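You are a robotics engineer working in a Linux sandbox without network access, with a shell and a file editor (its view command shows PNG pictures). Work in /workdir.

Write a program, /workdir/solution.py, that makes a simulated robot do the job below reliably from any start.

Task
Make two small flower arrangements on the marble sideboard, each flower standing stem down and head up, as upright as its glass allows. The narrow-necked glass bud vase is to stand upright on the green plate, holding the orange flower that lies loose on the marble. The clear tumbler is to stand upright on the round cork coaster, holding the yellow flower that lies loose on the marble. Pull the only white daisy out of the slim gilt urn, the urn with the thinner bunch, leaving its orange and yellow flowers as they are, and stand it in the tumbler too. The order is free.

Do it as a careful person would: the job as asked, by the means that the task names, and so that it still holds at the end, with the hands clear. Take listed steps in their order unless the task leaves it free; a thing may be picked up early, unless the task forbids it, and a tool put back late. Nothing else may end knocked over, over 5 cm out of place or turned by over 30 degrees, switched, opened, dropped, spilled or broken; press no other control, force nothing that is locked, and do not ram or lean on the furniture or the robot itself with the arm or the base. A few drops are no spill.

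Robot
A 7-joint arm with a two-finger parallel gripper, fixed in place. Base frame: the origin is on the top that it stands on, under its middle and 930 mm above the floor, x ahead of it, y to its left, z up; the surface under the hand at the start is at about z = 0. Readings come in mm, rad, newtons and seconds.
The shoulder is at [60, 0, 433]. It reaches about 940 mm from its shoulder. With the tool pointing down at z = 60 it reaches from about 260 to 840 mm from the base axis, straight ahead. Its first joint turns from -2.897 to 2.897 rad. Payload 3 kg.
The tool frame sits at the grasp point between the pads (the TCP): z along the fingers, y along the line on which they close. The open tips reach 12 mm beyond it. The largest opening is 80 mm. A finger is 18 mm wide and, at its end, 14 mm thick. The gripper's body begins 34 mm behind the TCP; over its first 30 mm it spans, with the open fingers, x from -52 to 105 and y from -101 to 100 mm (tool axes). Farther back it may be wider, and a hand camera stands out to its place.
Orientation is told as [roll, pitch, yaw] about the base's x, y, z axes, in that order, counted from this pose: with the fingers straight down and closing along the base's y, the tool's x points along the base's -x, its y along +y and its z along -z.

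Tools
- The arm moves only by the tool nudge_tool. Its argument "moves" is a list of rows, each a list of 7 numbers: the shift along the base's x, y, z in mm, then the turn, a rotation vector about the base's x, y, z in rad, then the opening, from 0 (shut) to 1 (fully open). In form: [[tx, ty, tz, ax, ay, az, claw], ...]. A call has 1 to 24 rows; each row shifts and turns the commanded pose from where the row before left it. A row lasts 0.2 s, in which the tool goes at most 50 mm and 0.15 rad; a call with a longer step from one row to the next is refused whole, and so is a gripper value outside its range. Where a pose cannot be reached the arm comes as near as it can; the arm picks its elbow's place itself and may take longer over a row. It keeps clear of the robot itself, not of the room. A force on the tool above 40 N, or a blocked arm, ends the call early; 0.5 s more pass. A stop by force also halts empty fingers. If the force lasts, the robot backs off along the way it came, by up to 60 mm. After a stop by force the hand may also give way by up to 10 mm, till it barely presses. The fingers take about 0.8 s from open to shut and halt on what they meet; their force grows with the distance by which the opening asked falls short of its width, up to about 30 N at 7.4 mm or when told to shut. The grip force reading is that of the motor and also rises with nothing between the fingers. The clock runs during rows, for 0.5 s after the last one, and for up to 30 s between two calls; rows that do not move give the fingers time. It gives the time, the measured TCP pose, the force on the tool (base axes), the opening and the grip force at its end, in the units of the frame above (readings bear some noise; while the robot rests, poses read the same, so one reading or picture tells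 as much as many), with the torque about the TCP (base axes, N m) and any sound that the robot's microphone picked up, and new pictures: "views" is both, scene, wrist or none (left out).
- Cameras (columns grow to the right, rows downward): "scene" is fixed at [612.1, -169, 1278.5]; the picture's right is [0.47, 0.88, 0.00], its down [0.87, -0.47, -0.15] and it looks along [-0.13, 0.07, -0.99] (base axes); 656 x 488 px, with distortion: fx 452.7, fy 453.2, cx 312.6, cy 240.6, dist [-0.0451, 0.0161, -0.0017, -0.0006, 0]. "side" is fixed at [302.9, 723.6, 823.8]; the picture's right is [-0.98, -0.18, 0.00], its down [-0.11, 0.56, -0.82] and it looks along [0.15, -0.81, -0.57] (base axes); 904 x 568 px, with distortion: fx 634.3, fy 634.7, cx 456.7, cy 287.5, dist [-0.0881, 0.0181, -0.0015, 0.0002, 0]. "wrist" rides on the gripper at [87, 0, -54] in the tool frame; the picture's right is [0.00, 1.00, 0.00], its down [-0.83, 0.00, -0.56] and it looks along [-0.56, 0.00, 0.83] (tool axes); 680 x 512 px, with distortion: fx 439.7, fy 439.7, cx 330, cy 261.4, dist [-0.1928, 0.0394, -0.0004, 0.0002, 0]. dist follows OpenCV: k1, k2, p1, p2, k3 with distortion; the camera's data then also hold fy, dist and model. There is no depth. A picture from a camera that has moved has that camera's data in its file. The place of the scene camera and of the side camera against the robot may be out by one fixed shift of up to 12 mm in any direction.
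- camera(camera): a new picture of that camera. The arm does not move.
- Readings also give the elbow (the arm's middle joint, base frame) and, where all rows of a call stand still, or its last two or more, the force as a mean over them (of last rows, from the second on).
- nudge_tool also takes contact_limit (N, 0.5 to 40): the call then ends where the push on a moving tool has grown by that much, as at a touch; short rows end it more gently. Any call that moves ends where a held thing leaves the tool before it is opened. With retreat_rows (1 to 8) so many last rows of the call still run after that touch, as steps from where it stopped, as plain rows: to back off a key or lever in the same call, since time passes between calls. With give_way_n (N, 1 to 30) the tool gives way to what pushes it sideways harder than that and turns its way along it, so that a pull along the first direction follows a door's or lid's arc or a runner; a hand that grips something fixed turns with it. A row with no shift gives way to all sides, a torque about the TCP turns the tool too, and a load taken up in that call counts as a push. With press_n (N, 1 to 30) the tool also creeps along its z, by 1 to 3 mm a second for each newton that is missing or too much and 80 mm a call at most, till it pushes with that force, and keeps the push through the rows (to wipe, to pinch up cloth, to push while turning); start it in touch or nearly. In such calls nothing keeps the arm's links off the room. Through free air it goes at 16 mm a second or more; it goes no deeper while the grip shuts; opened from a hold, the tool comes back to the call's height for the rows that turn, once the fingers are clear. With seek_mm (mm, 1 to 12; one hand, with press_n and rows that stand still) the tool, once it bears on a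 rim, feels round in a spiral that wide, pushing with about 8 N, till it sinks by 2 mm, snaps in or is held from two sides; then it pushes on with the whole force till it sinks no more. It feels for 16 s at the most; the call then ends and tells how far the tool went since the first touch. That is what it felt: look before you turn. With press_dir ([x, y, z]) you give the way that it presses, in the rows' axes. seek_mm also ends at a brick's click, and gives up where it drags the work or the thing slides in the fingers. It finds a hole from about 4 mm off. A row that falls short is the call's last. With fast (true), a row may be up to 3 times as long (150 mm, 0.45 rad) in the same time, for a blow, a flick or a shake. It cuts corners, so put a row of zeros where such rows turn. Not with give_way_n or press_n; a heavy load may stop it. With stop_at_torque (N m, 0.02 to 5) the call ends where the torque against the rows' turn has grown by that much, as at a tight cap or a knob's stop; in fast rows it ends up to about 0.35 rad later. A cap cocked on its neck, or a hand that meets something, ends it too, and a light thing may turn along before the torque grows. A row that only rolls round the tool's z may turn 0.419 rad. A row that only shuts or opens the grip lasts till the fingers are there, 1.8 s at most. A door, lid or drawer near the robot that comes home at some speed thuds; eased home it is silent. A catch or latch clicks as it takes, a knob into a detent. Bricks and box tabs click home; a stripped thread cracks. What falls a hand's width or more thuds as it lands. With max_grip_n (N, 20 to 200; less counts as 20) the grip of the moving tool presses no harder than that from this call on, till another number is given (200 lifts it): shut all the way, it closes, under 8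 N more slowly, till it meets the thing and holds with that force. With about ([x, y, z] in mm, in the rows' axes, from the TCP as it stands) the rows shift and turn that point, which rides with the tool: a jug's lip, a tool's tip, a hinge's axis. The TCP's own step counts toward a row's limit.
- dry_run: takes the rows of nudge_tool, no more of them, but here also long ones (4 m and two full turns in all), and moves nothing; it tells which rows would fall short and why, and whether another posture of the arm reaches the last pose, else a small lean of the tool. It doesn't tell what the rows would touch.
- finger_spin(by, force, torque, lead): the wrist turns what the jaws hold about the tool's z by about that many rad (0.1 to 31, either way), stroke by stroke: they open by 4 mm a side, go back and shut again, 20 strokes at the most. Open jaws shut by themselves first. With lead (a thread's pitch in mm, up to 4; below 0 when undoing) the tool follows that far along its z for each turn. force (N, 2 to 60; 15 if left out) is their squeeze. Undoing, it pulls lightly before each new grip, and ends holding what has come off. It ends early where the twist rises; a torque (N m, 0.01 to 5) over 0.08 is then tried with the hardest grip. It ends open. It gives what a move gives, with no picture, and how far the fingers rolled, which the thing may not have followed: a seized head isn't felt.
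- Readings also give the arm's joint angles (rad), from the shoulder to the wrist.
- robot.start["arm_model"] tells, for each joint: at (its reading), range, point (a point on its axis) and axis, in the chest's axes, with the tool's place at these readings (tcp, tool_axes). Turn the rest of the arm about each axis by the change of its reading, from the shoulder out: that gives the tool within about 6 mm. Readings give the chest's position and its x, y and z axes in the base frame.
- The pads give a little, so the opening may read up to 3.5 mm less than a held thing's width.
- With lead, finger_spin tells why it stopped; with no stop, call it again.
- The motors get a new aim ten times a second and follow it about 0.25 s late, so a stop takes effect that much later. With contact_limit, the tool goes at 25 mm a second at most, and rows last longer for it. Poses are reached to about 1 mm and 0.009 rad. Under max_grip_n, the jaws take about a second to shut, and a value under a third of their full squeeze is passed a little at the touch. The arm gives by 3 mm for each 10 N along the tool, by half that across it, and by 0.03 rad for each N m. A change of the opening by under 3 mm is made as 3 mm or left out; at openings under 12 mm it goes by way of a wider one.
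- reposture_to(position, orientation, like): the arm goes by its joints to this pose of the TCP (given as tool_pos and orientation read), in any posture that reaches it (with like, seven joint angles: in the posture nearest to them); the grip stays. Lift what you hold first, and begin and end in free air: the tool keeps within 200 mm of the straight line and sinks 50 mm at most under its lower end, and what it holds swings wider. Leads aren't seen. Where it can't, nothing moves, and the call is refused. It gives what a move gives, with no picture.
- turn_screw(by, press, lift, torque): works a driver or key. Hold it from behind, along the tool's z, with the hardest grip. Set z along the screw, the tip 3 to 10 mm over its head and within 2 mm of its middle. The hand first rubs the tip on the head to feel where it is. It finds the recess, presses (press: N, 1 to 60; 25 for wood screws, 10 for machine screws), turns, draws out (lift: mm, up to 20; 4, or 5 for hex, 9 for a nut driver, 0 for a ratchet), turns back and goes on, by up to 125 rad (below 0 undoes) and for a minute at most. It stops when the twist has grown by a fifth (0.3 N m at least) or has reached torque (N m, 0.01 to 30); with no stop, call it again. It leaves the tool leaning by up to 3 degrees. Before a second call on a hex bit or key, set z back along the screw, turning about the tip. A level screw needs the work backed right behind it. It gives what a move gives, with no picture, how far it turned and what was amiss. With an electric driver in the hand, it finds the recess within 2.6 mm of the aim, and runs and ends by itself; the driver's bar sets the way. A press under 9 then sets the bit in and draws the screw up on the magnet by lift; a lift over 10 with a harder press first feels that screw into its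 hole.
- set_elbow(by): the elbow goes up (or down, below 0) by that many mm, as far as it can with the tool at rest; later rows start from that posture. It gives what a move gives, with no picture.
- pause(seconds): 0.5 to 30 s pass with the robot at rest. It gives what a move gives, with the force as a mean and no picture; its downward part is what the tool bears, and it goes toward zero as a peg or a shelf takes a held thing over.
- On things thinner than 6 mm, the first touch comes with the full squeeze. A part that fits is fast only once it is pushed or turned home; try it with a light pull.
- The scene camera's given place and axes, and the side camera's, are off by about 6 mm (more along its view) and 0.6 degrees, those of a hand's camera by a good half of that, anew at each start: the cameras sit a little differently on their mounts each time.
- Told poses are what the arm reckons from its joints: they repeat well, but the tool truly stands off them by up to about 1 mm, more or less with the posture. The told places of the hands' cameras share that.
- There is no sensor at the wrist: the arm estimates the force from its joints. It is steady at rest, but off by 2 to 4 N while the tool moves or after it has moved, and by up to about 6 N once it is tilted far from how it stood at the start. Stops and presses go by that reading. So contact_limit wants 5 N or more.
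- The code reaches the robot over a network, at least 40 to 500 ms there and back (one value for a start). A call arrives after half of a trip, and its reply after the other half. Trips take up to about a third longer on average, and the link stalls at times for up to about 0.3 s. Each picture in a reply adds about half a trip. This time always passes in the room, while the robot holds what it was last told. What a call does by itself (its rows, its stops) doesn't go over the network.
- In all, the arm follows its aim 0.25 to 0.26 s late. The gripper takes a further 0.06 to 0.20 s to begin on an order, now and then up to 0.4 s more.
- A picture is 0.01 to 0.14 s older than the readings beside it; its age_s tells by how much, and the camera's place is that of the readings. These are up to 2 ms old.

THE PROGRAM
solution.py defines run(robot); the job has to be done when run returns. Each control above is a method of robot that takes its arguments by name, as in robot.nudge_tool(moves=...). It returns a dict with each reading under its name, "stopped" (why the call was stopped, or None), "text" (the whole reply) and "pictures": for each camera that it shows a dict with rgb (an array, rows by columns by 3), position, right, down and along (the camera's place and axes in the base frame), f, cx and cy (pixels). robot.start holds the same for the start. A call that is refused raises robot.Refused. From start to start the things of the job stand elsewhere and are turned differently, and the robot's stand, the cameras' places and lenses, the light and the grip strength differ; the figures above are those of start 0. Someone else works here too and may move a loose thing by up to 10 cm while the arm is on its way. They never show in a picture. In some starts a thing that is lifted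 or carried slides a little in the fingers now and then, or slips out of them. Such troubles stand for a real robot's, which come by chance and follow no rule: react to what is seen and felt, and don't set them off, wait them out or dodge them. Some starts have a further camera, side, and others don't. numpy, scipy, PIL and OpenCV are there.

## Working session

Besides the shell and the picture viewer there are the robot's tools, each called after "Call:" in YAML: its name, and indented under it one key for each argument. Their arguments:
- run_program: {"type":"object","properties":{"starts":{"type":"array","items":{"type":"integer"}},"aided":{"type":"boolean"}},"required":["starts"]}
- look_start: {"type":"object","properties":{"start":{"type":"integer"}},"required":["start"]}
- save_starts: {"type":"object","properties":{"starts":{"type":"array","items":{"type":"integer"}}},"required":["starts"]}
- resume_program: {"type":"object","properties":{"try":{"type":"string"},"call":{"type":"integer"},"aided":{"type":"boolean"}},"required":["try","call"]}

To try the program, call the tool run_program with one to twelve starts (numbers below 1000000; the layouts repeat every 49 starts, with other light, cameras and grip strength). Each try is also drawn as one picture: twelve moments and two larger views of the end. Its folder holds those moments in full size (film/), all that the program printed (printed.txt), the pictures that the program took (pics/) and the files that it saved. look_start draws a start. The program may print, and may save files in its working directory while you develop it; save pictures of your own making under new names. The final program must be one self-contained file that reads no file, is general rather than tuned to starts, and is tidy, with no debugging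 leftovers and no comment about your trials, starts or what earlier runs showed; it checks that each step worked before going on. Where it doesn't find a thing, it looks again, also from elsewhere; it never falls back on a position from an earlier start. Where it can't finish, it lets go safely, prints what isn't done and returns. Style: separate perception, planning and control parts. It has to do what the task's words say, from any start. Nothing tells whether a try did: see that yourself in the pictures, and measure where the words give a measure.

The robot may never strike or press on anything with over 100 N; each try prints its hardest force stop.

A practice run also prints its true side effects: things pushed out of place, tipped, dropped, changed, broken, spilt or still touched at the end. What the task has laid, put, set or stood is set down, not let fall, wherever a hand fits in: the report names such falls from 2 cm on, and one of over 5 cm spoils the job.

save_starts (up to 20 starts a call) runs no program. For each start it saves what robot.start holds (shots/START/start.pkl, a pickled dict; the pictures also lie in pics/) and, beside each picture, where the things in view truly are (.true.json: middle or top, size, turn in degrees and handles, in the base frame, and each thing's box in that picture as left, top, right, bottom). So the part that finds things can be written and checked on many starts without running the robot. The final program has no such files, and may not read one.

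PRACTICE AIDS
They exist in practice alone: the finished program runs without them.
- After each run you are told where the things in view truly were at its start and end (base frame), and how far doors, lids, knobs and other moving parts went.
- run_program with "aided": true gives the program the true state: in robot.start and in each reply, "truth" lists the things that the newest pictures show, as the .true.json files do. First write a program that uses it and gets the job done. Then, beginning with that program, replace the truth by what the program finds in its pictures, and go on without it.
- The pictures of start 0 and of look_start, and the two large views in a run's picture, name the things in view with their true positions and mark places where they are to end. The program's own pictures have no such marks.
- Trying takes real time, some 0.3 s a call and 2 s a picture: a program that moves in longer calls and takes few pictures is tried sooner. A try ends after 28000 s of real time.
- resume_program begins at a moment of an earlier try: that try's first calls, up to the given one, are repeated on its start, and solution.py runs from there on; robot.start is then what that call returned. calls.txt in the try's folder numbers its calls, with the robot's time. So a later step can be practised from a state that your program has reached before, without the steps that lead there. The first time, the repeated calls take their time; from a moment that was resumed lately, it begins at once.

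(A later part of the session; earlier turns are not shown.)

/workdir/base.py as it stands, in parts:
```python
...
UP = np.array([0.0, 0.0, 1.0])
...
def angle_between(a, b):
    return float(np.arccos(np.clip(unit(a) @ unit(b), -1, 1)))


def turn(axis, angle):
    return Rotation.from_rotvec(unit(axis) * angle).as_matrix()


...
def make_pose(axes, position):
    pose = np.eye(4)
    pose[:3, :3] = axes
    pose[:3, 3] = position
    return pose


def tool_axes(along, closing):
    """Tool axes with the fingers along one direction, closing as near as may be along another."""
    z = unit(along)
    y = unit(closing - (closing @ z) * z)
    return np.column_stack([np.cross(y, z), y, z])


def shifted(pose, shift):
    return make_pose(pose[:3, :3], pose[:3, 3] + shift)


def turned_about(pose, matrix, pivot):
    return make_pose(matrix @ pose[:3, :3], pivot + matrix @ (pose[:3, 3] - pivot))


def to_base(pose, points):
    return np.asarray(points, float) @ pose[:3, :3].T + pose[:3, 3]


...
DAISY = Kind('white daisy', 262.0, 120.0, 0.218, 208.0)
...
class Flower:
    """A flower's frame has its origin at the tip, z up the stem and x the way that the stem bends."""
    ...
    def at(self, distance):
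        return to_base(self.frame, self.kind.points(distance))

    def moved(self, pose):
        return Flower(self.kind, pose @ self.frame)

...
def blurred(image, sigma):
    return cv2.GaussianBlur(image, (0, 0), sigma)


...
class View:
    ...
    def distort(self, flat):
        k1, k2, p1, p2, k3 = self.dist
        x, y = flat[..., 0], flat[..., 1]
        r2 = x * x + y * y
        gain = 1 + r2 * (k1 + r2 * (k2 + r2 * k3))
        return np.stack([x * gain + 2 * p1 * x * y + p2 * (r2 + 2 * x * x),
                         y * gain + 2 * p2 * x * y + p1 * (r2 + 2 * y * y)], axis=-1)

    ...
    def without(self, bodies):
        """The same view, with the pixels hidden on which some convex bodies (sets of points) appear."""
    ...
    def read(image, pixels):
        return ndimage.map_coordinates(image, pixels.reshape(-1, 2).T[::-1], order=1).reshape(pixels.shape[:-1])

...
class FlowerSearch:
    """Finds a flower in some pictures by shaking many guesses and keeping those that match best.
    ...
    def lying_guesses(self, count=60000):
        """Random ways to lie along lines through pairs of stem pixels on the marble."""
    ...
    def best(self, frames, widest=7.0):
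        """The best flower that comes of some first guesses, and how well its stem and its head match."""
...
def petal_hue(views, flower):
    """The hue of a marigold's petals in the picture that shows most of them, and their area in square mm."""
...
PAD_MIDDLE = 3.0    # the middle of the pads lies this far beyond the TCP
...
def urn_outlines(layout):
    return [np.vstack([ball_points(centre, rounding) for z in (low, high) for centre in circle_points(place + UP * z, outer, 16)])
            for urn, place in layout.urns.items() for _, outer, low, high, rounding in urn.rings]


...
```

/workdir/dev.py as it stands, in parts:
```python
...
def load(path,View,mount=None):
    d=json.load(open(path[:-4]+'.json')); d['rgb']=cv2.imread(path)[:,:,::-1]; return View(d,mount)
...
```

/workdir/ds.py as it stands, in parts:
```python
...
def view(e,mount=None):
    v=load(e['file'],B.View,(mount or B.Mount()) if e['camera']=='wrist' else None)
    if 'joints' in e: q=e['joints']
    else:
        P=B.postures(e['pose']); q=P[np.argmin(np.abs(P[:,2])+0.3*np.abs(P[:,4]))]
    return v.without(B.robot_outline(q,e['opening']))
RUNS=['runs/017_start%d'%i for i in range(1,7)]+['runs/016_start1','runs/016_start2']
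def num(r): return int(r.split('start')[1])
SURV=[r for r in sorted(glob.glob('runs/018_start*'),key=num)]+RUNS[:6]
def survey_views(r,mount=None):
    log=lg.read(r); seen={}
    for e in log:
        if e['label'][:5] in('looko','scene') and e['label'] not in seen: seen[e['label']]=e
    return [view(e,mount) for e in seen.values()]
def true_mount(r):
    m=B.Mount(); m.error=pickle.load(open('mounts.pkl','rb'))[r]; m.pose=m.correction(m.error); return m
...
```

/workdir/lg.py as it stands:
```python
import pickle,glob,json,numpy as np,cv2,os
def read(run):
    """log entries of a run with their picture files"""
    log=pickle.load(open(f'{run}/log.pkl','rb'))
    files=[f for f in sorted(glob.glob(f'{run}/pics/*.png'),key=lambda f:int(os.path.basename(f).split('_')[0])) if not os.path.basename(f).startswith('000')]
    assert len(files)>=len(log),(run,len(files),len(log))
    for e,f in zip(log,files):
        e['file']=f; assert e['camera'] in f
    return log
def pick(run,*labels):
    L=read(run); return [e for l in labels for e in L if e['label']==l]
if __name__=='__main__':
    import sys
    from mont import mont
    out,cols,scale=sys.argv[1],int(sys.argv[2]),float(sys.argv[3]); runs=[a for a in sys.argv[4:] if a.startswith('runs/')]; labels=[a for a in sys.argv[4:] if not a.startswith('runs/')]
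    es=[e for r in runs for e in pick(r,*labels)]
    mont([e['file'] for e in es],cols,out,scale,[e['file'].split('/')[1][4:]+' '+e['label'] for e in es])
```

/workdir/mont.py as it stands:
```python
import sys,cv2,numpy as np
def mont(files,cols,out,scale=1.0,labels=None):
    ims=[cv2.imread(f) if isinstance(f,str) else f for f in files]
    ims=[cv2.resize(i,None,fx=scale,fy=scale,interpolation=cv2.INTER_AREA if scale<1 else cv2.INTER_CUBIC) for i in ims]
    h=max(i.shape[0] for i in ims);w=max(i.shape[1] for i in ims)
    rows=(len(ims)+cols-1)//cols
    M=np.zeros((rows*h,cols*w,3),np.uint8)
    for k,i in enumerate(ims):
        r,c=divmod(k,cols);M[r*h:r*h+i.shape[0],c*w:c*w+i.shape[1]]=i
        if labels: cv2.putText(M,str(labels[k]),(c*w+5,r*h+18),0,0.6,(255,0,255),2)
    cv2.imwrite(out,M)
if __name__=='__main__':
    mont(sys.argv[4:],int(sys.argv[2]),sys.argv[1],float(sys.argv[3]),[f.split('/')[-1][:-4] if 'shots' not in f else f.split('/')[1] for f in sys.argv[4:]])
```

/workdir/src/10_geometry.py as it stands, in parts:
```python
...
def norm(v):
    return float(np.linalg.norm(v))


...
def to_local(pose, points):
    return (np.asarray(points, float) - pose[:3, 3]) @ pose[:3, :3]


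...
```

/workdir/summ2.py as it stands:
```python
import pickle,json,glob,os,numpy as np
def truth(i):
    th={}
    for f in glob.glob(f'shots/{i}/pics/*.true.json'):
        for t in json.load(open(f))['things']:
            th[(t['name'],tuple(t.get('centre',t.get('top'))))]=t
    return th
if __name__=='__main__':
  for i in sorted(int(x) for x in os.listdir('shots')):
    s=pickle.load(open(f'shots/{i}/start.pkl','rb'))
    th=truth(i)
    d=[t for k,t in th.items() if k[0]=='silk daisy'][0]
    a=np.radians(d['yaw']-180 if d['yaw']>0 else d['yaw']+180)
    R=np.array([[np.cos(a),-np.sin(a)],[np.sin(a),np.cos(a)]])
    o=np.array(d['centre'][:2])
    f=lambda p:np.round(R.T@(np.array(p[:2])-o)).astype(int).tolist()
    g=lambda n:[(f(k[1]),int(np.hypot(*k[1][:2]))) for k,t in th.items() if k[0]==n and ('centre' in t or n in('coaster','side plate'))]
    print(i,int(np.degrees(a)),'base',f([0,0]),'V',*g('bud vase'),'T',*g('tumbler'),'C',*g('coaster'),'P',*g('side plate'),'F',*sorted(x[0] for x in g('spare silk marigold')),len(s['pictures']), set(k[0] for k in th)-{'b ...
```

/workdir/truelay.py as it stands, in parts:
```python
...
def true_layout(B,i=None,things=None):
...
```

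```bash
cd /workdir; cat src/[0-4]*.py > base.py; python3 lg.py v/a.png 3 0.62 runs/017_start1 lookout0 lookout1 lookout2 "yellow flower look" "yellow flower approach" "yellow flower shut" "yellow flower above" "yellow flower low" "yellow flower left"; cat truelay.py; cat dev.py
```

```text
from summ2 import truth
import numpy as np
def true_layout(B,i=None,things=None):
    th=list(truth(i).values()) if things is None else things
    d=[t for t in th if t['name']=='silk daisy' and np.hypot(*t['centre'][:2])<450][0]
    a=np.radians(d['yaw']-180 if d['yaw']>0 else d['yaw']+180); a=np.round(a/(np.pi/4))*np.pi/4
    F=B.make_pose(B.turn(B.UP,a),[*d['centre'][:2],0]); tb=lambda p:B.to_base(F,p)
    out=F[:3,1]; L=B.Layout(B.Marble(out,tb([0,392,0])@out))
    L.urns={B.SLIM_URN:tb([38,-28,0]),B.FULL_URN:tb([884,88,0])}
    for t in th:
        for n,k in (('bud vase',B.VASE),('tumbler',B.TUMBLER),('side plate',B.PLATE),('coaster',B.COASTER)):
            if t['name']==n: L.places[k]=B.at_height(t.get('centre',t.get('top')),0)
    ax=B.unit(F[:3,:3]@[0,224,20])
    L.flowers={B.YELLOW:B.Flower.pointing(B.YELLOW,tb([122,105,2.5]),ax,-B.UP),B.ORANGE:B.Flower.pointing(B.ORANGE,tb([242,105,2.5]),ax,-B.UP)}
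    tip=tb([25,-20,184]);L.flowers[B.DAISY]=B.Flower.pointing(B.DAISY,tip,B.unit(F[:3,:3]@[-.013,.01,1]),F[:3,:3]@B.heading(np.radians(142)))
    return L,F
import json,cv2,numpy as np
def load(path,View,mount=None):
    d=json.load(open(path[:-4]+'.json')); d['rgb']=cv2.imread(path)[:,:,::-1]; return View(d,mount)
def crop(path,x0,y0,x1,y1,s,grid=20,gamma=1):
    im=cv2.imread(path)[y0:y1,x0:x1]
    im=(255*(im/255.)**gamma).astype(np.uint8)
    im=cv2.resize(im,None,fx=s,fy=s,interpolation=cv2.INTER_CUBIC)
    for x in range((x0//grid+1)*grid,x1,grid):
        X=int((x-x0+.5)*s);cv2.line(im,(X,0),(X,8),(255,0,255),1);cv2.putText(im,str(x),(X-12,20),0,.35,(255,0,255))
    for y in range((y0//grid+1)*grid,y1,grid):
        Y=int((y-y0+.5)*s);cv2.line(im,(0,Y),(8,Y),(255,0,255),1);cv2.putText(im,str(y),(10,Y+4),0,.35,(255,0,255))
    return im
```

View /workdir/v/a.png

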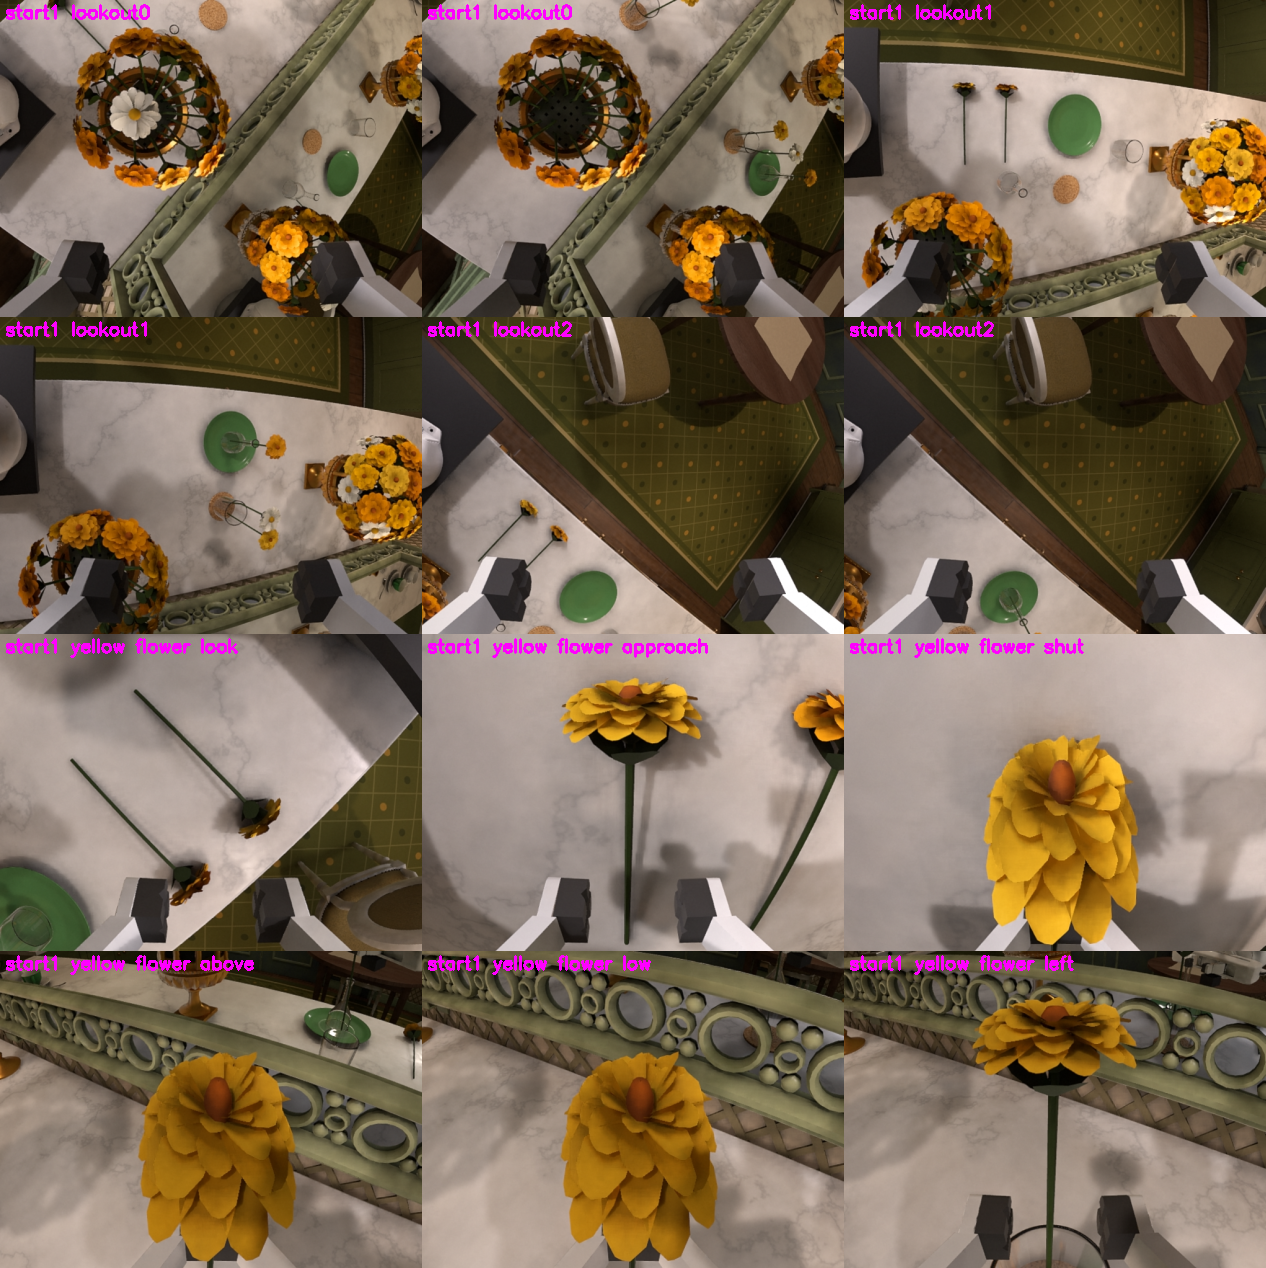

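```bash
cd /workdir; cat > t.py <<'E'
from ds import *
import copy,sys
for r in SURV:
    i=num(r); L,F=true_layout(B,i); vs=survey_views(r)
    vs=[v.without(B.urn_outlines(L)) for v in vs]
    t0=time.time(); known=[]; out=[]
    LL=copy.copy(L); LL.flowers={}
    for k in range(3):
        s=B.FlowerSearch(vs,LL,B.YELLOW,None,np.array([400,0,0.]),known)
        f,st,hd=s.best(s.lying_guesses())
        if f is None: out.append('none'); break
        known.append(f)
        kind=min(L.flowers,key=lambda k:B.norm(L.flowers[k].head-f.head)); T=L.flowers[kind]
        hue,area=B.petal_hue(vs,f)
        out.append(f'{kind.name[:3]} tip {B.norm(T.tip-f.tip):.0f} head {B.norm(T.head-f.head):.0f} s {st:.2f} h {hd:.2f} hue {hue:.1f} a {area:.0f}')
    print(i,' | '.join(out),f'{time.time()-t0:.1f}s',flush=True)
E
python3 t.py
```

```text
0 ora tip 8 head 9 s 0.54 h 0.64 hue 35.5 a 846 | yel tip 8 head 9 s 0.43 h 0.53 hue 42.2 a 615 | yel tip 287 head 180 s 0.41 h 0.00 hue 0.0 a 0 2.1s
7 ora tip 8 head 8 s 0.28 h 0.50 hue 36.6 a 967 | yel tip 8 head 13 s 0.28 h 0.38 hue 42.3 a 1023 | yel tip 12 head 7 s 0.09 h 0.44 hue 42.3 a 1028 2.2s
10 yel tip 4 head 2 s 0.52 h 0.63 hue 41.9 a 980 | ora tip 4 head 4 s 0.47 h 0.59 hue 36.8 a 851 | whi tip 794 head 1053 s 0.25 h 0.00 hue 0.0 a 0 2.0s
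13 ora tip 4 head 4 s 0.50 h 0.61 hue 38.0 a 1033 | yel tip 4 head 4 s 0.48 h 0.56 hue 43.1 a 811 | whi tip 581 head 643 s 0.22 h 0.00 hue 0.0 a 0 2.1s
14 ora tip 7 head 9 s 0.56 h 0.69 hue 36.7 a 986 | yel tip 7 head 9 s 0.53 h 0.58 hue 41.9 a 1122 | yel tip 284 head 27 s 0.06 h 0.27 hue 41.7 a 964 2.1s
17 yel tip 2 head 2 s 0.55 h 0.61 hue 41.5 a 828 | ora tip 2 head 1 s 0.50 h 0.61 hue 36.0 a 1007 | whi tip 1091 head 935 s 0.22 h 0.00 hue 0.0 a 0 2.0s
21 yel tip 7 head 5 s 0.35 h 0.64 hue 42.0 a 1133 | ora tip 7 head 5 s 0.34 h 0.57 hue 36.0 a 895 | ora tip 23 head 21 s 0.18 h 0.49 hue 35.9 a 731 2.1s
26 ora tip 2 head 3 s 0.57 h 0.66 hue 35.4 a 810 | yel tip 3 head 4 s 0.50 h 0.56 hue 41.1 a 613 | whi tip 339 head 609 s 0.38 h 0.00 hue 0.0 a 0 2.2s
34 ora tip 7 head 6 s 0.41 h 0.73 hue 37.2 a 1079 | yel tip 7 head 7 s 0.31 h 0.65 hue 42.1 a 841 | ora tip 10 head 4 s 0.08 h 0.72 hue 37.2 a 1075 2.2s
42 yel tip 7 head 7 s 0.17 h 0.64 hue 41.7 a 856 | ora tip 6 head 6 s 0.13 h 0.73 hue 36.2 a 989 | ora tip 6 head 5 s 0.17 h 0.69 hue 36.2 a 944 2.1s
45 yel tip 0 head 1 s 0.54 h 0.53 hue 42.6 a 747 | ora tip 2 head 2 s 0.51 h 0.58 hue 36.7 a 955 | whi tip 1102 head 937 s 0.26 h 0.00 hue 0.0 a 0 1.9s
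52 yel tip 3 head 4 s 0.42 h 0.56 hue 41.8 a 854 | ora tip 6 head 4 s 0.28 h 0.64 hue 36.0 a 1087 | ora tip 12 head 8 s 0.23 h 0.63 hue 36.1 a 1066 2.0s
1 ora tip 5 head 6 s 0.28 h 0.60 hue 36.2 a 1016 | yel tip 6 head 8 s 0.23 h 0.46 hue 41.6 a 853 | yel tip 10 head 7 s 0.18 h 0.50 hue 41.6 a 835 1.6s
2 yel tip 5 head 4 s 0.58 h 0.61 hue 41.0 a 805 | ora tip 5 head 6 s 0.55 h 0.59 hue 35.8 a 811 | yel tip 288 head 203 s 0.32 h 0.00 hue 0.0 a 0 1.6s
3 ora tip 2 head 2 s 0.81 h 0.67 hue 36.3 a 1126 | yel tip 1 head 1 s 0.81 h 0.65 hue 41.7 a 868 | whi tip 519 head 550 s 0.37 h 0.00 hue 0.0 a 0 1.5s
4 ora tip 2 head 2 s 0.42 h 0.69 hue 36.4 a 995 | yel tip 4 head 3 s 0.35 h 0.58 hue 42.5 a 767 | yel tip 10 head 7 s 0.11 h 0.57 hue 42.5 a 768 1.6s
5 ora tip 6 head 4 s 0.49 h 0.63 hue 36.5 a 1079 | yel tip 6 head 5 s 0.41 h 0.62 hue 41.9 a 1191 | yel tip 5 head 7 s 0.09 h 0.59 hue 41.9 a 1201 1.7s
6 yel tip 3 head 3 s 0.72 h 0.56 hue 42.2 a 648 | ora tip 4 head 3 s 0.64 h 0.69 hue 35.9 a 830 | ora tip 363 head 451 s 0.31 h 0.00 hue 0.0 a 0 1.6s
```

```bash
cd /workdir; cat > t.py <<'E'
from ds import *
for r in RUNS[:6]:
    log=lg.read(r)
    for n,key in (('yellow flower','yellow flower'),('orange flower','orange flower'),('white daisy','silk daisy')):
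        for e in log:
            if e['label'].startswith(n) and e['label'].split()[-1] in('at','shut','lifted','above','low','down'):
                t=e['true'][key]
                if r==RUNS[0] and e['label'].endswith('above'): print(t)
                print(r[-6:],e['label'].ljust(22),B.to_local(e['pose'],t['centre']),t.get('tilt'),t['yaw'],e['opening'],np.degrees(np.arccos(e['pose'][2,0])).round(1))
E
python3 t.py | grep -v daisy | cut -c1-250
```

```text
start1 yellow flower at       [-58.9  -0.3   1.6] 85 180.0 32.2 84.9
start1 yellow flower shut     [-58.9   0.8   1.5] 85 -180.0 1.6 84.8
start1 yellow flower lifted   [-58.5   0.4   1.4] 85 180.0 1.6 85.1
{'name': 'spare silk marigold', 'centre': [708.0, -264.0, 236.0], 'size': [47.0, 45.0, 230.0], 'yaw': 31.0, 'tilt': 10, 'foot_top_z': [119.0, 353.0]}
start1 yellow flower above    [-58.6   0.2   2.2] 10 31.0 1.6 10.5
start1 yellow flower low      [-58.    0.4   1.6] 11 32.0 1.6 10.9
start1 yellow flower down     [-58.3  -0.1   1.4] 5 32.0 1.6 4.9
start1 orange flower at       [-56.8  -0.4   2.1] 85 180.0 32.5 85.2
start1 orange flower shut     [-56.7   0.6   2.2] 85 -180.0 1.6 85.2
start1 orange flower lifted   [-56.7  -0.2   2.7] 85 -180.0 1.2 85.2
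{'name': 'spare silk marigold', 'centre': [712.0, -17.0, 295.0], 'size': [47.0, 45.0, 230.0], 'yaw': 47.0, 'tilt': 2, 'foot_top_z': [179.0, 410.0]}
start1 orange flower above    [-55.7  -0.1   0.8] 2 47.0 1.6 0.0
start1 orange flower low      [-57.   -0.7   1.2] 2 47.0 1.6 0.5
start1 orange flower down     [-56.1   0.2   0.6] 2 47.0 1.6 0.4
start2 yellow flower at       [-57.8   0.6   1.7] 85 135.0 31.7 84.8
start2 yellow flower shut     [-58.1  -0.6   1.8] 85 135.0 1.3 84.9
start2 yellow flower lifted   [-57.1  -1.   -0.7] 89 135.0 1.3 84.7
start2 yellow flower above    [-57.7   1.2  -2.2] 15 -32.0 1.3 8.1
start2 yellow flower low      [-58.5   1.7  -1.9] 13 -32.0 1.3 7.0
start2 yellow flower down     [-58.1   1.6  -3.1] 8 -32.0 1.3 1.2
start2 orange flower at       [-57.7  -0.1   2.2] 85 135.0 32.0 85.0
start2 orange flower shut     [-58.2  -0.8   1.5] 85 134.0 1.3 84.7
start2 orange flower lifted   [-57.6  -1.9   1.3] 85 134.0 1.3 84.7
start2 orange flower above    [-58.9   1.5   1.7] 0 -5.0 1.3 0.3
start2 orange flower low      [-58.9   1.9   1. ] 0 -5.0 1.3 0.4
start2 orange flower down     [-58.4   2.6   0.6] 1 -5.0 1.3 0.3
start3 yellow flower at       [-56.3   0.3  -7.1] 85 180.0 31.9 75.2
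start3 yellow flower shut     [-56.3   0.4  -7.2] 85 180.0 1.3 75.1
start3 yellow flower lifted   [-56.   -0.   -6.7] 85 180.0 1.3 75.2
start4 yellow flower at       [-56.7  -1.3  -6.6] 85 180.0 32.2 75.2
start4 yellow flower shut     [-56.8  -1.4  -6.4] 85 180.0 1.0 75.2
start4 yellow flower lifted   [-55.5  -1.3  -6.1] 85 179.0 1.0 75.0
start4 yellow flower above    [-56.3  -0.1  -6.8] 10 109.0 1.0 14.7
start4 yellow flower low      [-57.2   0.4  -6.9] 10 109.0 1.0 14.5
start4 yellow flower down     [-56.9  -0.3  -7. ] 5 110.0 1.0 10.9
start4 orange flower at       [-56.4   0.8   2.3] 85 180.0 31.8 84.8
start4 orange flower shut     [-56.7   0.5   2.6] 85 180.0 1.0 85.0
start4 orange flower lifted   [-56.5   0.3   2.4] 84 180.0 1.0 84.8
start4 orange flower above    [-55.8   0.3   3.3] 0 14.0 1.0 0.1
start4 orange flower low      [-55.5  -0.8   3. ] 0 14.0 1.0 0.0
start4 orange flower down     [-55.2  -0.5   3.2] 0 14.0 1.0 0.2
start5 yellow flower at       [-57.9   0.1   3.4] 85 135.0 32.1 85.0
start5 yellow flower shut     [-57.1   0.9   3.6] 85 135.0 1.1 85.0
start5 yellow flower lifted   [-57.2   0.1   4.3] 85 135.0 1.1 85.0
start5 yellow flower above    [-56.    0.2   4.3] 10 -29.0 1.1 10.7
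start5 yellow flower low      [-55.9   0.6   4.3] 10 -29.0 1.1 10.7
start5 yellow flower down     [-56.    0.2   4.3] 5 -29.0 1.1 5.5
start5 orange flower at       [-57.1  -0.1   2.5] 85 135.0 32.4 85.1
start5 orange flower shut     [-56.4   0.7   2.7] 85 135.0 1.1 85.1
start5 orange flower lifted   [-56.5   0.2   2.1] 84 135.0 1.1 84.6
start5 orange flower above    [-55.8  -0.    2.8] 0 1.0 1.1 0.2
start5 orange flower low      [-55.5  -0.1   3.6] 0 1.0 1.1 0.1
start5 orange flower down     [-55.5   0.4   3.3] 1 1.0 1.1 0.7
start6 yellow flower at       [-57.1   0.4   2.2] 85 180.0 31.9 84.9
start6 yellow flower shut     [-57.1  -0.5   1.9] 85 180.0 1.3 84.9
start6 yellow flower lifted   [-56.4  -0.6   2.2] 85 -180.0 1.3 85.0
start6 yellow flower above    [-58.9  -0.1  -1.6] 17 -17.0 1.3 10.7
start6 yellow flower low      [-59.3   0.4  -1.7] 13 -17.0 1.3 7.4
start6 yellow flower down     [-58.5   0.1  -1.9] 7 -17.0 1.3 1.4
start6 orange flower at       [-57.1  -0.1   2. ] 85 180.0 32.1 85.1
start6 orange flower shut     [-57.   0.   2.] 85 180.0 1.3 85.1
start6 orange flower lifted   [-56.4   0.1   2.7] 85 180.0 1.3 84.8
start6 orange flower above    [-56.8  -0.2   2.4] 0 46.0 1.3 0.2
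start6 orange flower low      [-56.2   0.1   2.1] 0 46.0 1.3 0.5
start6 orange flower down     [-56.1   0.7   2.4] 1 46.0 1.3 0.2
```

```bash
cd /workdir; python3 lg.py v/a.png 4 0.47 runs/017_start1 runs/017_start6 "white daisy approach" "white daisy shut" "white daisy above" "white daisy left" "yellow flower shut" "yellow flower above" "orange flower low" "orange flower left"
```

```text
(no output)
```

View /workdir/v/a.png

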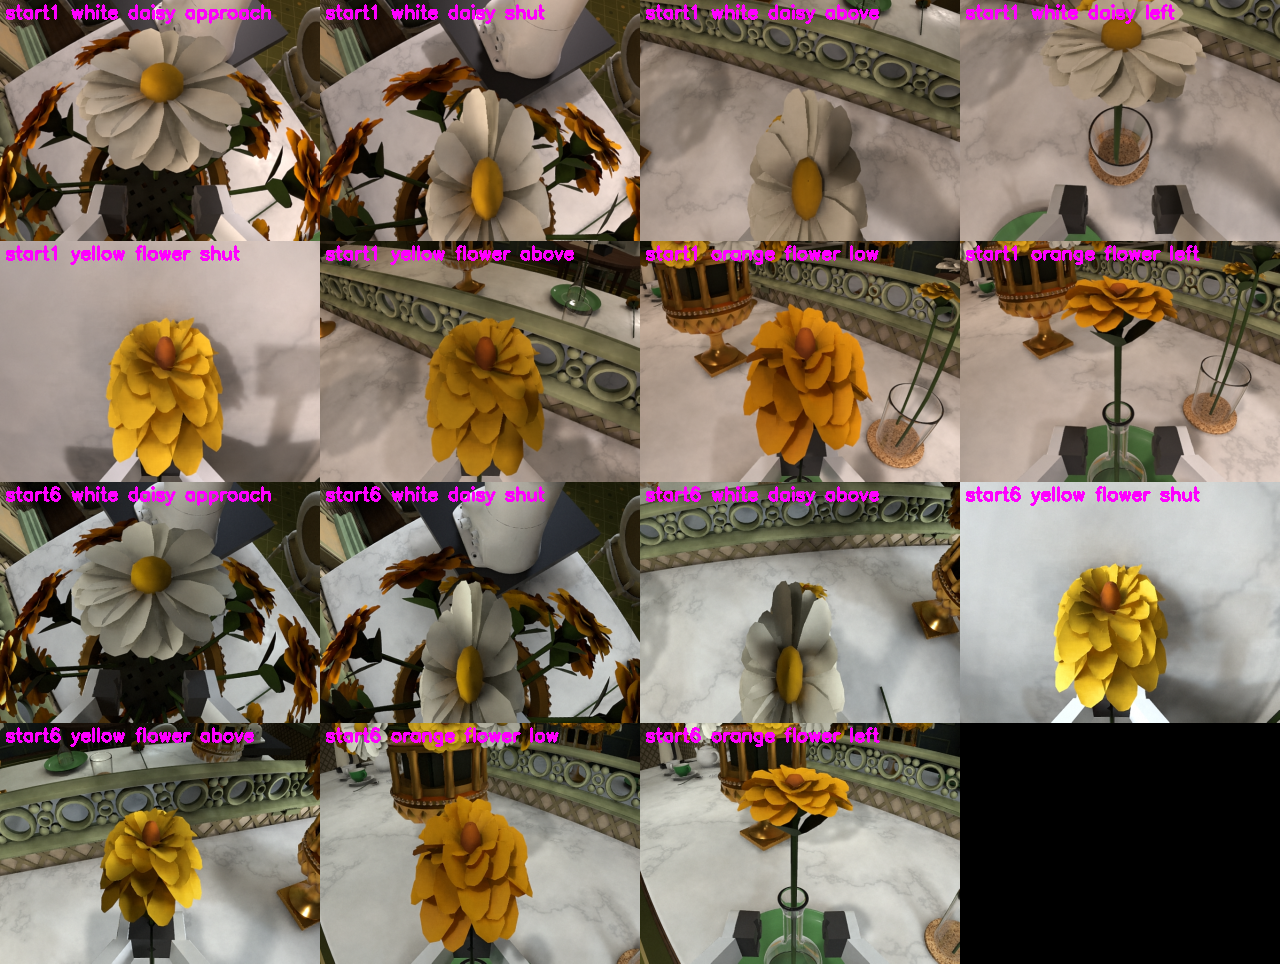

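```bash
cd /workdir; cat > src/26_held.py <<'E'
# =============================================================================
# Perception: a flower in the hand
# =============================================================================

def edge_field(view):
    """The edges of a picture as complex numbers that tell their direction, whichever side is the lighter."""
    light = blurred(np.log(view.rgb[:, :, :2].mean(axis=2) + 0.05), 1.0)
    slope = cv2.Scharr(light, -1, 1, 0, scale=1 / 32) + 1j * cv2.Scharr(light, -1, 0, 1, scale=1 / 32)
    field = slope ** 2 / (np.abs(slope) ** 2 + 0.015 ** 2)
    return np.dstack([field.real, field.imag]).astype(np.float32)


class HeadTracker:
    """Tells how a flower has slid between the pads since it was gripped, from the edges of its petals.

    A slide is a shift along the tool's x and z, in mm, and a turn about the line on which the pads close.
    """

    DOME = np.array([35.0, 21.0, 13.0])     # half sizes of a head between the fingers: wide, squeezed, high
    DOME_BELOW = 5.0
    SPREAD = np.array([4.0, 2.0, 0.1])

    def __init__(self, view, pose, held):
        self.held, self.slide = held, np.zeros(3)
        dome = pose @ make_pose(tool_axes(held.upper_axis, np.array([0, 1.0, 0])), held.at(held.kind.length - self.DOME_BELOW))
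        field = edge_field(view)
        colour = np.maximum(view.petal, view.marble * (held.kind is DAISY))
        pixels = np.argwhere((np.linalg.norm(field, axis=2) > 0.5) & (blurred(colour, 1.5) > 0.25))[:, ::-1]
        eye, rays = to_local(dome, view.eye) / self.DOME, view.rays(pixels) @ dome[:3, :3] / self.DOME
        nearest = -(rays @ eye) / (rays ** 2).sum(axis=1)
        inside = 1 - ((eye + rays * nearest[:, None]) ** 2).sum(axis=1)
        depth = nearest - np.sqrt(np.maximum(inside, 0) / (rays ** 2).sum(axis=1))
        keep = np.random.default_rng(3).permutation(np.flatnonzero(inside > -0.1))[:1500]
        self.points = to_local(pose, to_base(dome, (eye + rays * depth[:, None])[keep] * self.DOME))
        self.edges = field[pixels[keep, 1], pixels[keep, 0]]
        self.sight = np.linalg.inv(pose) @ view.pose

    @staticmethod
    def motion(slide):
        return shifted(turned_about(np.eye(4), turn([0, 1, 0], slide[2]), UP * PAD_MIDDLE), [slide[0], 0, slide[1]])

    def follow(self, view):
        """The flower in the tool frame as a new picture shows it, and how well its edges match."""
        field, random = edge_field(view), np.random.default_rng(4)
        slides = np.vstack([self.slide, self.slide + random.normal(size=(1200, 3)) * self.SPREAD * 1.3])
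        for blur, count in ((6.0, 300), (3.5, 500), (2.0, 800), (1.2, 1500), (0.8, 1500), (0.6, 1500)):
            soft = blurred(field, blur) - blurred(field, 4 * blur + 4)
            scores = np.array([self.match(view, soft, slide, count) for slide in slides])
            kept = slides[np.argsort(-scores)[:int(2 + 2 * blur)]]
            shake = random.normal(size=(150, 3)) * random.random((150, 1)) * [0.25, 0.3, 0.008] * blur
            shake[:, 1] += shake[:, 2] * 45
            slides = np.vstack([kept, kept[random.integers(len(kept), size=150)] + shake])
        self.slide = slides[0]
        return self.held.moved(self.motion(self.slide)), self.match(view, field, self.slide, 1500)

    def match(self, view, field, slide, count):
        points = to_local(self.sight, to_base(self.motion(slide), self.points[:count]))
        pixels = (view.distort(points[:, :2] / np.maximum(points[:, 2:], 1)) * view.focal + view.middle).astype(np.float32)
        return float((cv2.remap(field, pixels[None], None, cv2.INTER_LINEAR)[0] * self.edges[:count]).sum() / count)
E
cat src/[0-4]*.py > base.py
cat > t.py <<'E'
from ds import *
import sys
def true_held(e,key):
    t=e['true'][key]; tl=np.radians(t['tilt']); 
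    best=None
    c=B.to_local(e['pose'],t['centre'])
    return c,t['tilt']
for r in RUNS[:6]:
    log=lg.read(r); m=true_mount(r)
    for n,key,kind in (('yellow flower','yellow flower',B.YELLOW),('orange flower','orange flower',B.ORANGE),('white daisy','silk daisy',B.DAISY)):
        tr=None
        for e in log:
            w=e['label'].split()[-1]
            if e['label'].startswith(n) and w in('shut','lifted','above','low','down'):
                v=load(e['file'],B.View,m); c,tilt=true_held(e,key)
                if w=='shut':
                    held=B.Flower(kind,e['held']); tr=B.HeadTracker(v,e['pose'],held); c0=c; mid=B.to_local(held.frame,c); continue
                t0=time.time(); f,sc=tr.follow(v); fb=f.moved(e['pose'])
                print(r[-6:],e['label'].ljust(21),'slide',tr.slide*[1,1,57.3],f'sc {sc:.2f} centre err',B.to_base(f.frame,mid)-c,'tilt',tilt,'est',round(np.degrees(B.angle_between(fb.axis,B.UP)),1),f'{time.time()-t0:.2f}s',len(tr.points))
E
python3 t.py
```

```text
start1 yellow flower lifted  slide [ 0.3 -1.5 -0.9] sc 0.48 centre err [-0.   0.4 -2.4] tilt 85 est 86.2 0.24s 1500
start1 yellow flower above   slide [ 0.2 -0.6 -0.4] sc 0.33 centre err [-0.1  0.6 -1.7] tilt 10 est 11.0 0.25s 1500
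start1 yellow flower low     slide [ 0.1 -0.4 -0.3] sc 0.36 centre err [-0.7  0.4 -0.8] tilt 11 est 11.3 0.24s 1500
start1 yellow flower down    slide [ 0.1 -0.4 -0.7] sc 0.37 centre err [-0.5  0.9 -1. ] tilt 5 est 5.7 0.24s 1500
start1 orange flower lifted  slide [-0.2  0.9  0.5] sc 0.53 centre err [-0.2  0.8  0.8] tilt 85 est 84.4 0.25s 1500
start1 orange flower above   slide [-0.2  1.5 -1.3] sc 0.37 centre err [-1.2  0.8  1.5] tilt 2 est 1.0 0.24s 1500
start1 orange flower low     slide [-0.3  1.9 -0.9] sc 0.38 centre err [0.1 1.3 2. ] tilt 2 est 1.1 0.24s 1500
start1 orange flower down    slide [-0.3  1.9 -0.9] sc 0.35 centre err [-0.9  0.4  2.5] tilt 2 est 0.9 0.24s 1500
start1 white daisy lifted    slide [-0.8  3.2  2.3] sc 0.22 centre err [ 1.1 -0.2  4.6] tilt 1 est 1.3 0.24s 1500
start1 white daisy above     slide [-0.5  2.8  2.3] sc 0.17 centre err [ 1.  -1.1  4.2] tilt 16 est 18.7 0.24s 1500
start1 white daisy low       slide [-0.7  3.   2.3] sc 0.16 centre err [ 1.4 -0.7  3.7] tilt 16 est 18.7 0.25s 1500
start1 white daisy down      slide [-0.6  2.6  1.9] sc 0.15 centre err [ 0.4 -0.9  3.5] tilt 11 est 12.7 0.25s 1500
start2 yellow flower lifted  slide [-0.3  0.3 -4.4] sc 0.37 centre err [-1.   0.4 -1.6] tilt 89 est 89.1 0.25s 1500
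start2 yellow flower above   slide [-0.8  1.2 -6.6] sc 0.18 centre err [-0.7 -1.8 -1.3] tilt 15 est 14.6 0.24s 1500
start2 yellow flower low     slide [-0.9  1.4 -6.6] sc 0.19 centre err [-0.  -2.3 -1.5] tilt 13 est 13.6 0.25s 1500
start2 yellow flower down    slide [-0.8  1.2 -6.6] sc 0.19 centre err [-0.3 -2.2 -0.6] tilt 8 est 7.9 0.24s 1500
start2 orange flower lifted  slide [-0.  0.  0.] sc 0.63 centre err [-0.6  1.1  0.2] tilt 85 est 84.9 0.25s 1500
start2 orange flower above   slide [ 0.  -0.3 -0.4] sc 0.42 centre err [ 0.7 -2.2 -0.9] tilt 0 est 0.5 0.25s 1500
start2 orange flower low     slide [ 0.2 -1.  -0.9] sc 0.36 centre err [ 0.9 -2.6 -1.4] tilt 0 est 0.8 0.25s 1500
start2 orange flower down    slide [-0.  -0.  -0.6] sc 0.39 centre err [ 0.2 -3.3  0.3] tilt 1 est 0.7 0.25s 1500
start2 white daisy lifted    slide [-0.1 -0.  -0. ] sc 0.28 centre err [ 0.4 -1.  -0.4] tilt 1 est 1.1 0.25s 1500
start2 white daisy above     slide [0.1 0.4 0.4] sc 0.20 centre err [ 1.1 -1.1 -0.7] tilt 16 est 16.9 0.25s 1500
start2 white daisy low       slide [-0.1 -0.1 -0. ] sc 0.20 centre err [ 0.5 -0.9 -1.1] tilt 16 est 16.6 0.26s 1500
start2 white daisy down      slide [0.  0.  0.2] sc 0.21 centre err [-0.1 -1.2 -0.9] tilt 10 est 10.7 0.26s 1500
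start3 yellow flower lifted  slide [-0.  0.  0.] sc 0.66 centre err [-0.3  0.5 -0.4] tilt 85 est 84.9 0.25s 1500
start4 yellow flower lifted  slide [ 0.4 -1.9 -0.9] sc 0.62 centre err [-0.7 -0.  -3. ] tilt 85 est 85.5 0.24s 1500
start4 yellow flower above   slide [ 0.2 -1.1 -0.5] sc 0.49 centre err [-0.2 -1.3 -1.2] tilt 10 est 10.9 0.25s 1500
start4 yellow flower low     slide [ 0.3 -1.7 -0.9] sc 0.50 centre err [ 0.9 -1.8 -2. ] tilt 10 est 10.7 0.24s 1500
start4 yellow flower down    slide [ 0.2 -1.4 -0.7] sc 0.48 centre err [ 0.5 -1.1 -1.4] tilt 5 est 5.0 0.24s 1500
start4 orange flower lifted  slide [ 0.3 -1.8 -1. ] sc 0.58 centre err [ 0.1  0.2 -2.5] tilt 84 est 85.7 0.26s 1500
start4 orange flower above   slide [ 0.1 -0.7 -0.4] sc 0.36 centre err [-0.8  0.2 -1.7] tilt 0 est 0.4 0.25s 1500
start4 orange flower low     slide [ 0.2 -1.2 -0.6] sc 0.35 centre err [-0.9  1.3 -2.2] tilt 0 est 0.6 0.25s 1500
start4 orange flower down    slide [ 0.4 -2.4 -1.4] sc 0.33 centre err [-1.1  1.  -4.3] tilt 0 est 1.4 0.25s 1500
start4 white daisy lifted    slide [0. 0. 0.] sc 0.33 centre err [ 0.6  0.1 -1.1] tilt 1 est 1.0 0.25s 1500
start4 white daisy above     slide [0. 0. 0.] sc 0.28 centre err [ 0.6  0.6 -0. ] tilt 16 est 16.3 0.25s 1500
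start4 white daisy low       slide [0.1 0.1 0. ] sc 0.30 centre err [ 1.4  0.  -0. ] tilt 16 est 16.5 0.25s 1500
start4 white daisy down      slide [0.  0.7 0.5] sc 0.28 centre err [1.1 0.3 1. ] tilt 11 est 11.4 0.25s 1500
start5 yellow flower lifted  slide [ 0.2 -0.8 -0.4] sc 0.56 centre err [ 0.3  0.8 -1.9] tilt 85 est 85.3 0.25s 1500
start5 yellow flower above   slide [ 0.3 -1.3 -0.8] sc 0.31 centre err [-0.9  0.7 -2.9] tilt 10 est 11.4 0.26s 1500
start5 yellow flower low     slide [ 0. -0. -0.] sc 0.34 centre err [-1.2  0.2 -0.7] tilt 10 est 10.6 0.25s 1500
start5 yellow flower down    slide [ 0.  -0.2 -0.2] sc 0.35 centre err [-1.   0.7 -1.2] tilt 5 est 5.6 0.26s 1500
start5 orange flower lifted  slide [0. 0. 0.] sc 0.59 centre err [0.1 0.5 0.6] tilt 84 est 84.4 0.26s 1500
start5 orange flower above   slide [-0.5  1.6  0.9] sc 0.44 centre err [-1.   0.7  2.3] tilt 0 est 1.0 0.25s 1500
start5 orange flower low     slide [-0.4  2.   1.2] sc 0.44 centre err [-1.3  0.8  2.3] tilt 0 est 1.4 0.26s 1500
start5 orange flower down    slide [-0.3  0.8  0.4] sc 0.45 centre err [-1.2  0.3  0.6] tilt 1 est 0.2 0.26s 1500
start5 white daisy lifted    slide [-0.  -0.9 -0.9] sc 0.19 centre err [-0.4  1.1 -2.5] tilt 1 est 1.3 0.26s 1500
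start5 white daisy above     slide [-0.  -0.9 -0.9] sc 0.17 centre err [-1.3  0.5 -2.9] tilt 16 est 15.6 0.26s 1500
start5 white daisy low       slide [-0.2  0.4 -0.1] sc 0.17 centre err [-1.  -0.2 -1.3] tilt 16 est 16.3 0.26s 1500
start5 white daisy down      slide [-0.2 -0.2 -0.3] sc 0.18 centre err [-0.9  0.3 -0.9] tilt 11 est 10.6 0.26s 1500
start6 yellow flower lifted  slide [0. 0. 0.] sc 0.59 centre err [-0.7  0.1 -0.3] tilt 85 est 85.0 0.25s 1500
start6 yellow flower above   slide [-3.   3.3 -4.6] sc 0.17 centre err [-0.9 -0.4  2.3] tilt 17 est 15.3 0.25s 1500
start6 yellow flower low     slide [-2.2  1.6 -5.2] sc 0.18 centre err [ 0.3 -0.9  0.1] tilt 13 est 12.6 0.25s 1500
start6 yellow flower down    slide [-2.4  2.  -5.2] sc 0.18 centre err [-0.8 -0.6  0.7] tilt 7 est 6.6 0.25s 1500
start6 orange flower lifted  slide [-0.  0.  0.] sc 0.61 centre err [-0.6 -0.  -0.7] tilt 85 est 84.5 0.26s 1500
start6 orange flower above   slide [-0. -0. -0.] sc 0.34 centre err [-0.2  0.2 -0.5] tilt 0 est 0.2 0.25s 1500
start6 orange flower low     slide [-0.1  0.4  0.2] sc 0.33 centre err [-0.9 -0.1  0.4] tilt 0 est 0.1 0.26s 1500
start6 orange flower down    slide [-0.2  1.   0.2] sc 0.31 centre err [-1.1 -0.7  0.7] tilt 1 est 0.5 0.26s 1500
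start6 white daisy lifted    slide [-1.1 -1.2 -2.1] sc 0.15 centre err [-2.9  0.1 -3.7] tilt 1 est 2.9 0.25s 1500
start6 white daisy above     slide [-0.  -0.1 -0.2] sc 0.21 centre err [ 0.5  0.3 -0.1] tilt 16 est 16.4 0.26s 1500
```

```bash
cd /workdir; cat > t2.py <<'E'
from ds import *
from mont import mont
ims=[]
for r,n,kind,w in (('runs/017_start4','yellow flower',B.YELLOW,'lifted'),('runs/017_start4','orange flower',B.ORANGE,'down'),('runs/017_start1','white daisy',B.DAISY,'lifted'),('runs/017_start6','yellow flower',B.YELLOW,'low')):
    m=true_mount(r); e0,e1=lg.pick(r,n+' shut',n+' '+w); v0,v1=(load(e['file'],B.View,m) for e in(e0,e1))
    tr=B.HeadTracker(v0,e0['pose'],B.Flower(kind,e0['held'])); tr.follow(v1); f=B.edge_field(v1)
    print([round(tr.match(v1,f,tr.slide*k,1500),3) for k in (-1,-.5,0,.25,.5,.75,1,1.5,2)],e0['opening'],e1['opening'])
    a,b=(np.linalg.norm(B.edge_field(v),axis=2) for v in(v0,v1))
    ims.append((np.dstack([a,b,a])*255).astype(np.uint8)[130:,170:500])
mont(ims,2,'v/a.png',1.7)
E
python3 t2.py
```

```text
[0.491, 0.531, 0.578, 0.589, 0.601, 0.61, 0.616, 0.603, 0.567] 1.0 1.0
[0.231, 0.261, 0.297, 0.311, 0.323, 0.333, 0.334, 0.322, 0.297] 1.0 1.0
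[0.098, 0.14, 0.175, 0.178, 0.198, 0.215, 0.22, 0.185, 0.169] 2.5 2.5
[0.001, 0.025, 0.034, 0.024, 0.018, 0.047, 0.179, 0.058, 0.038] 1.3 1.3
```

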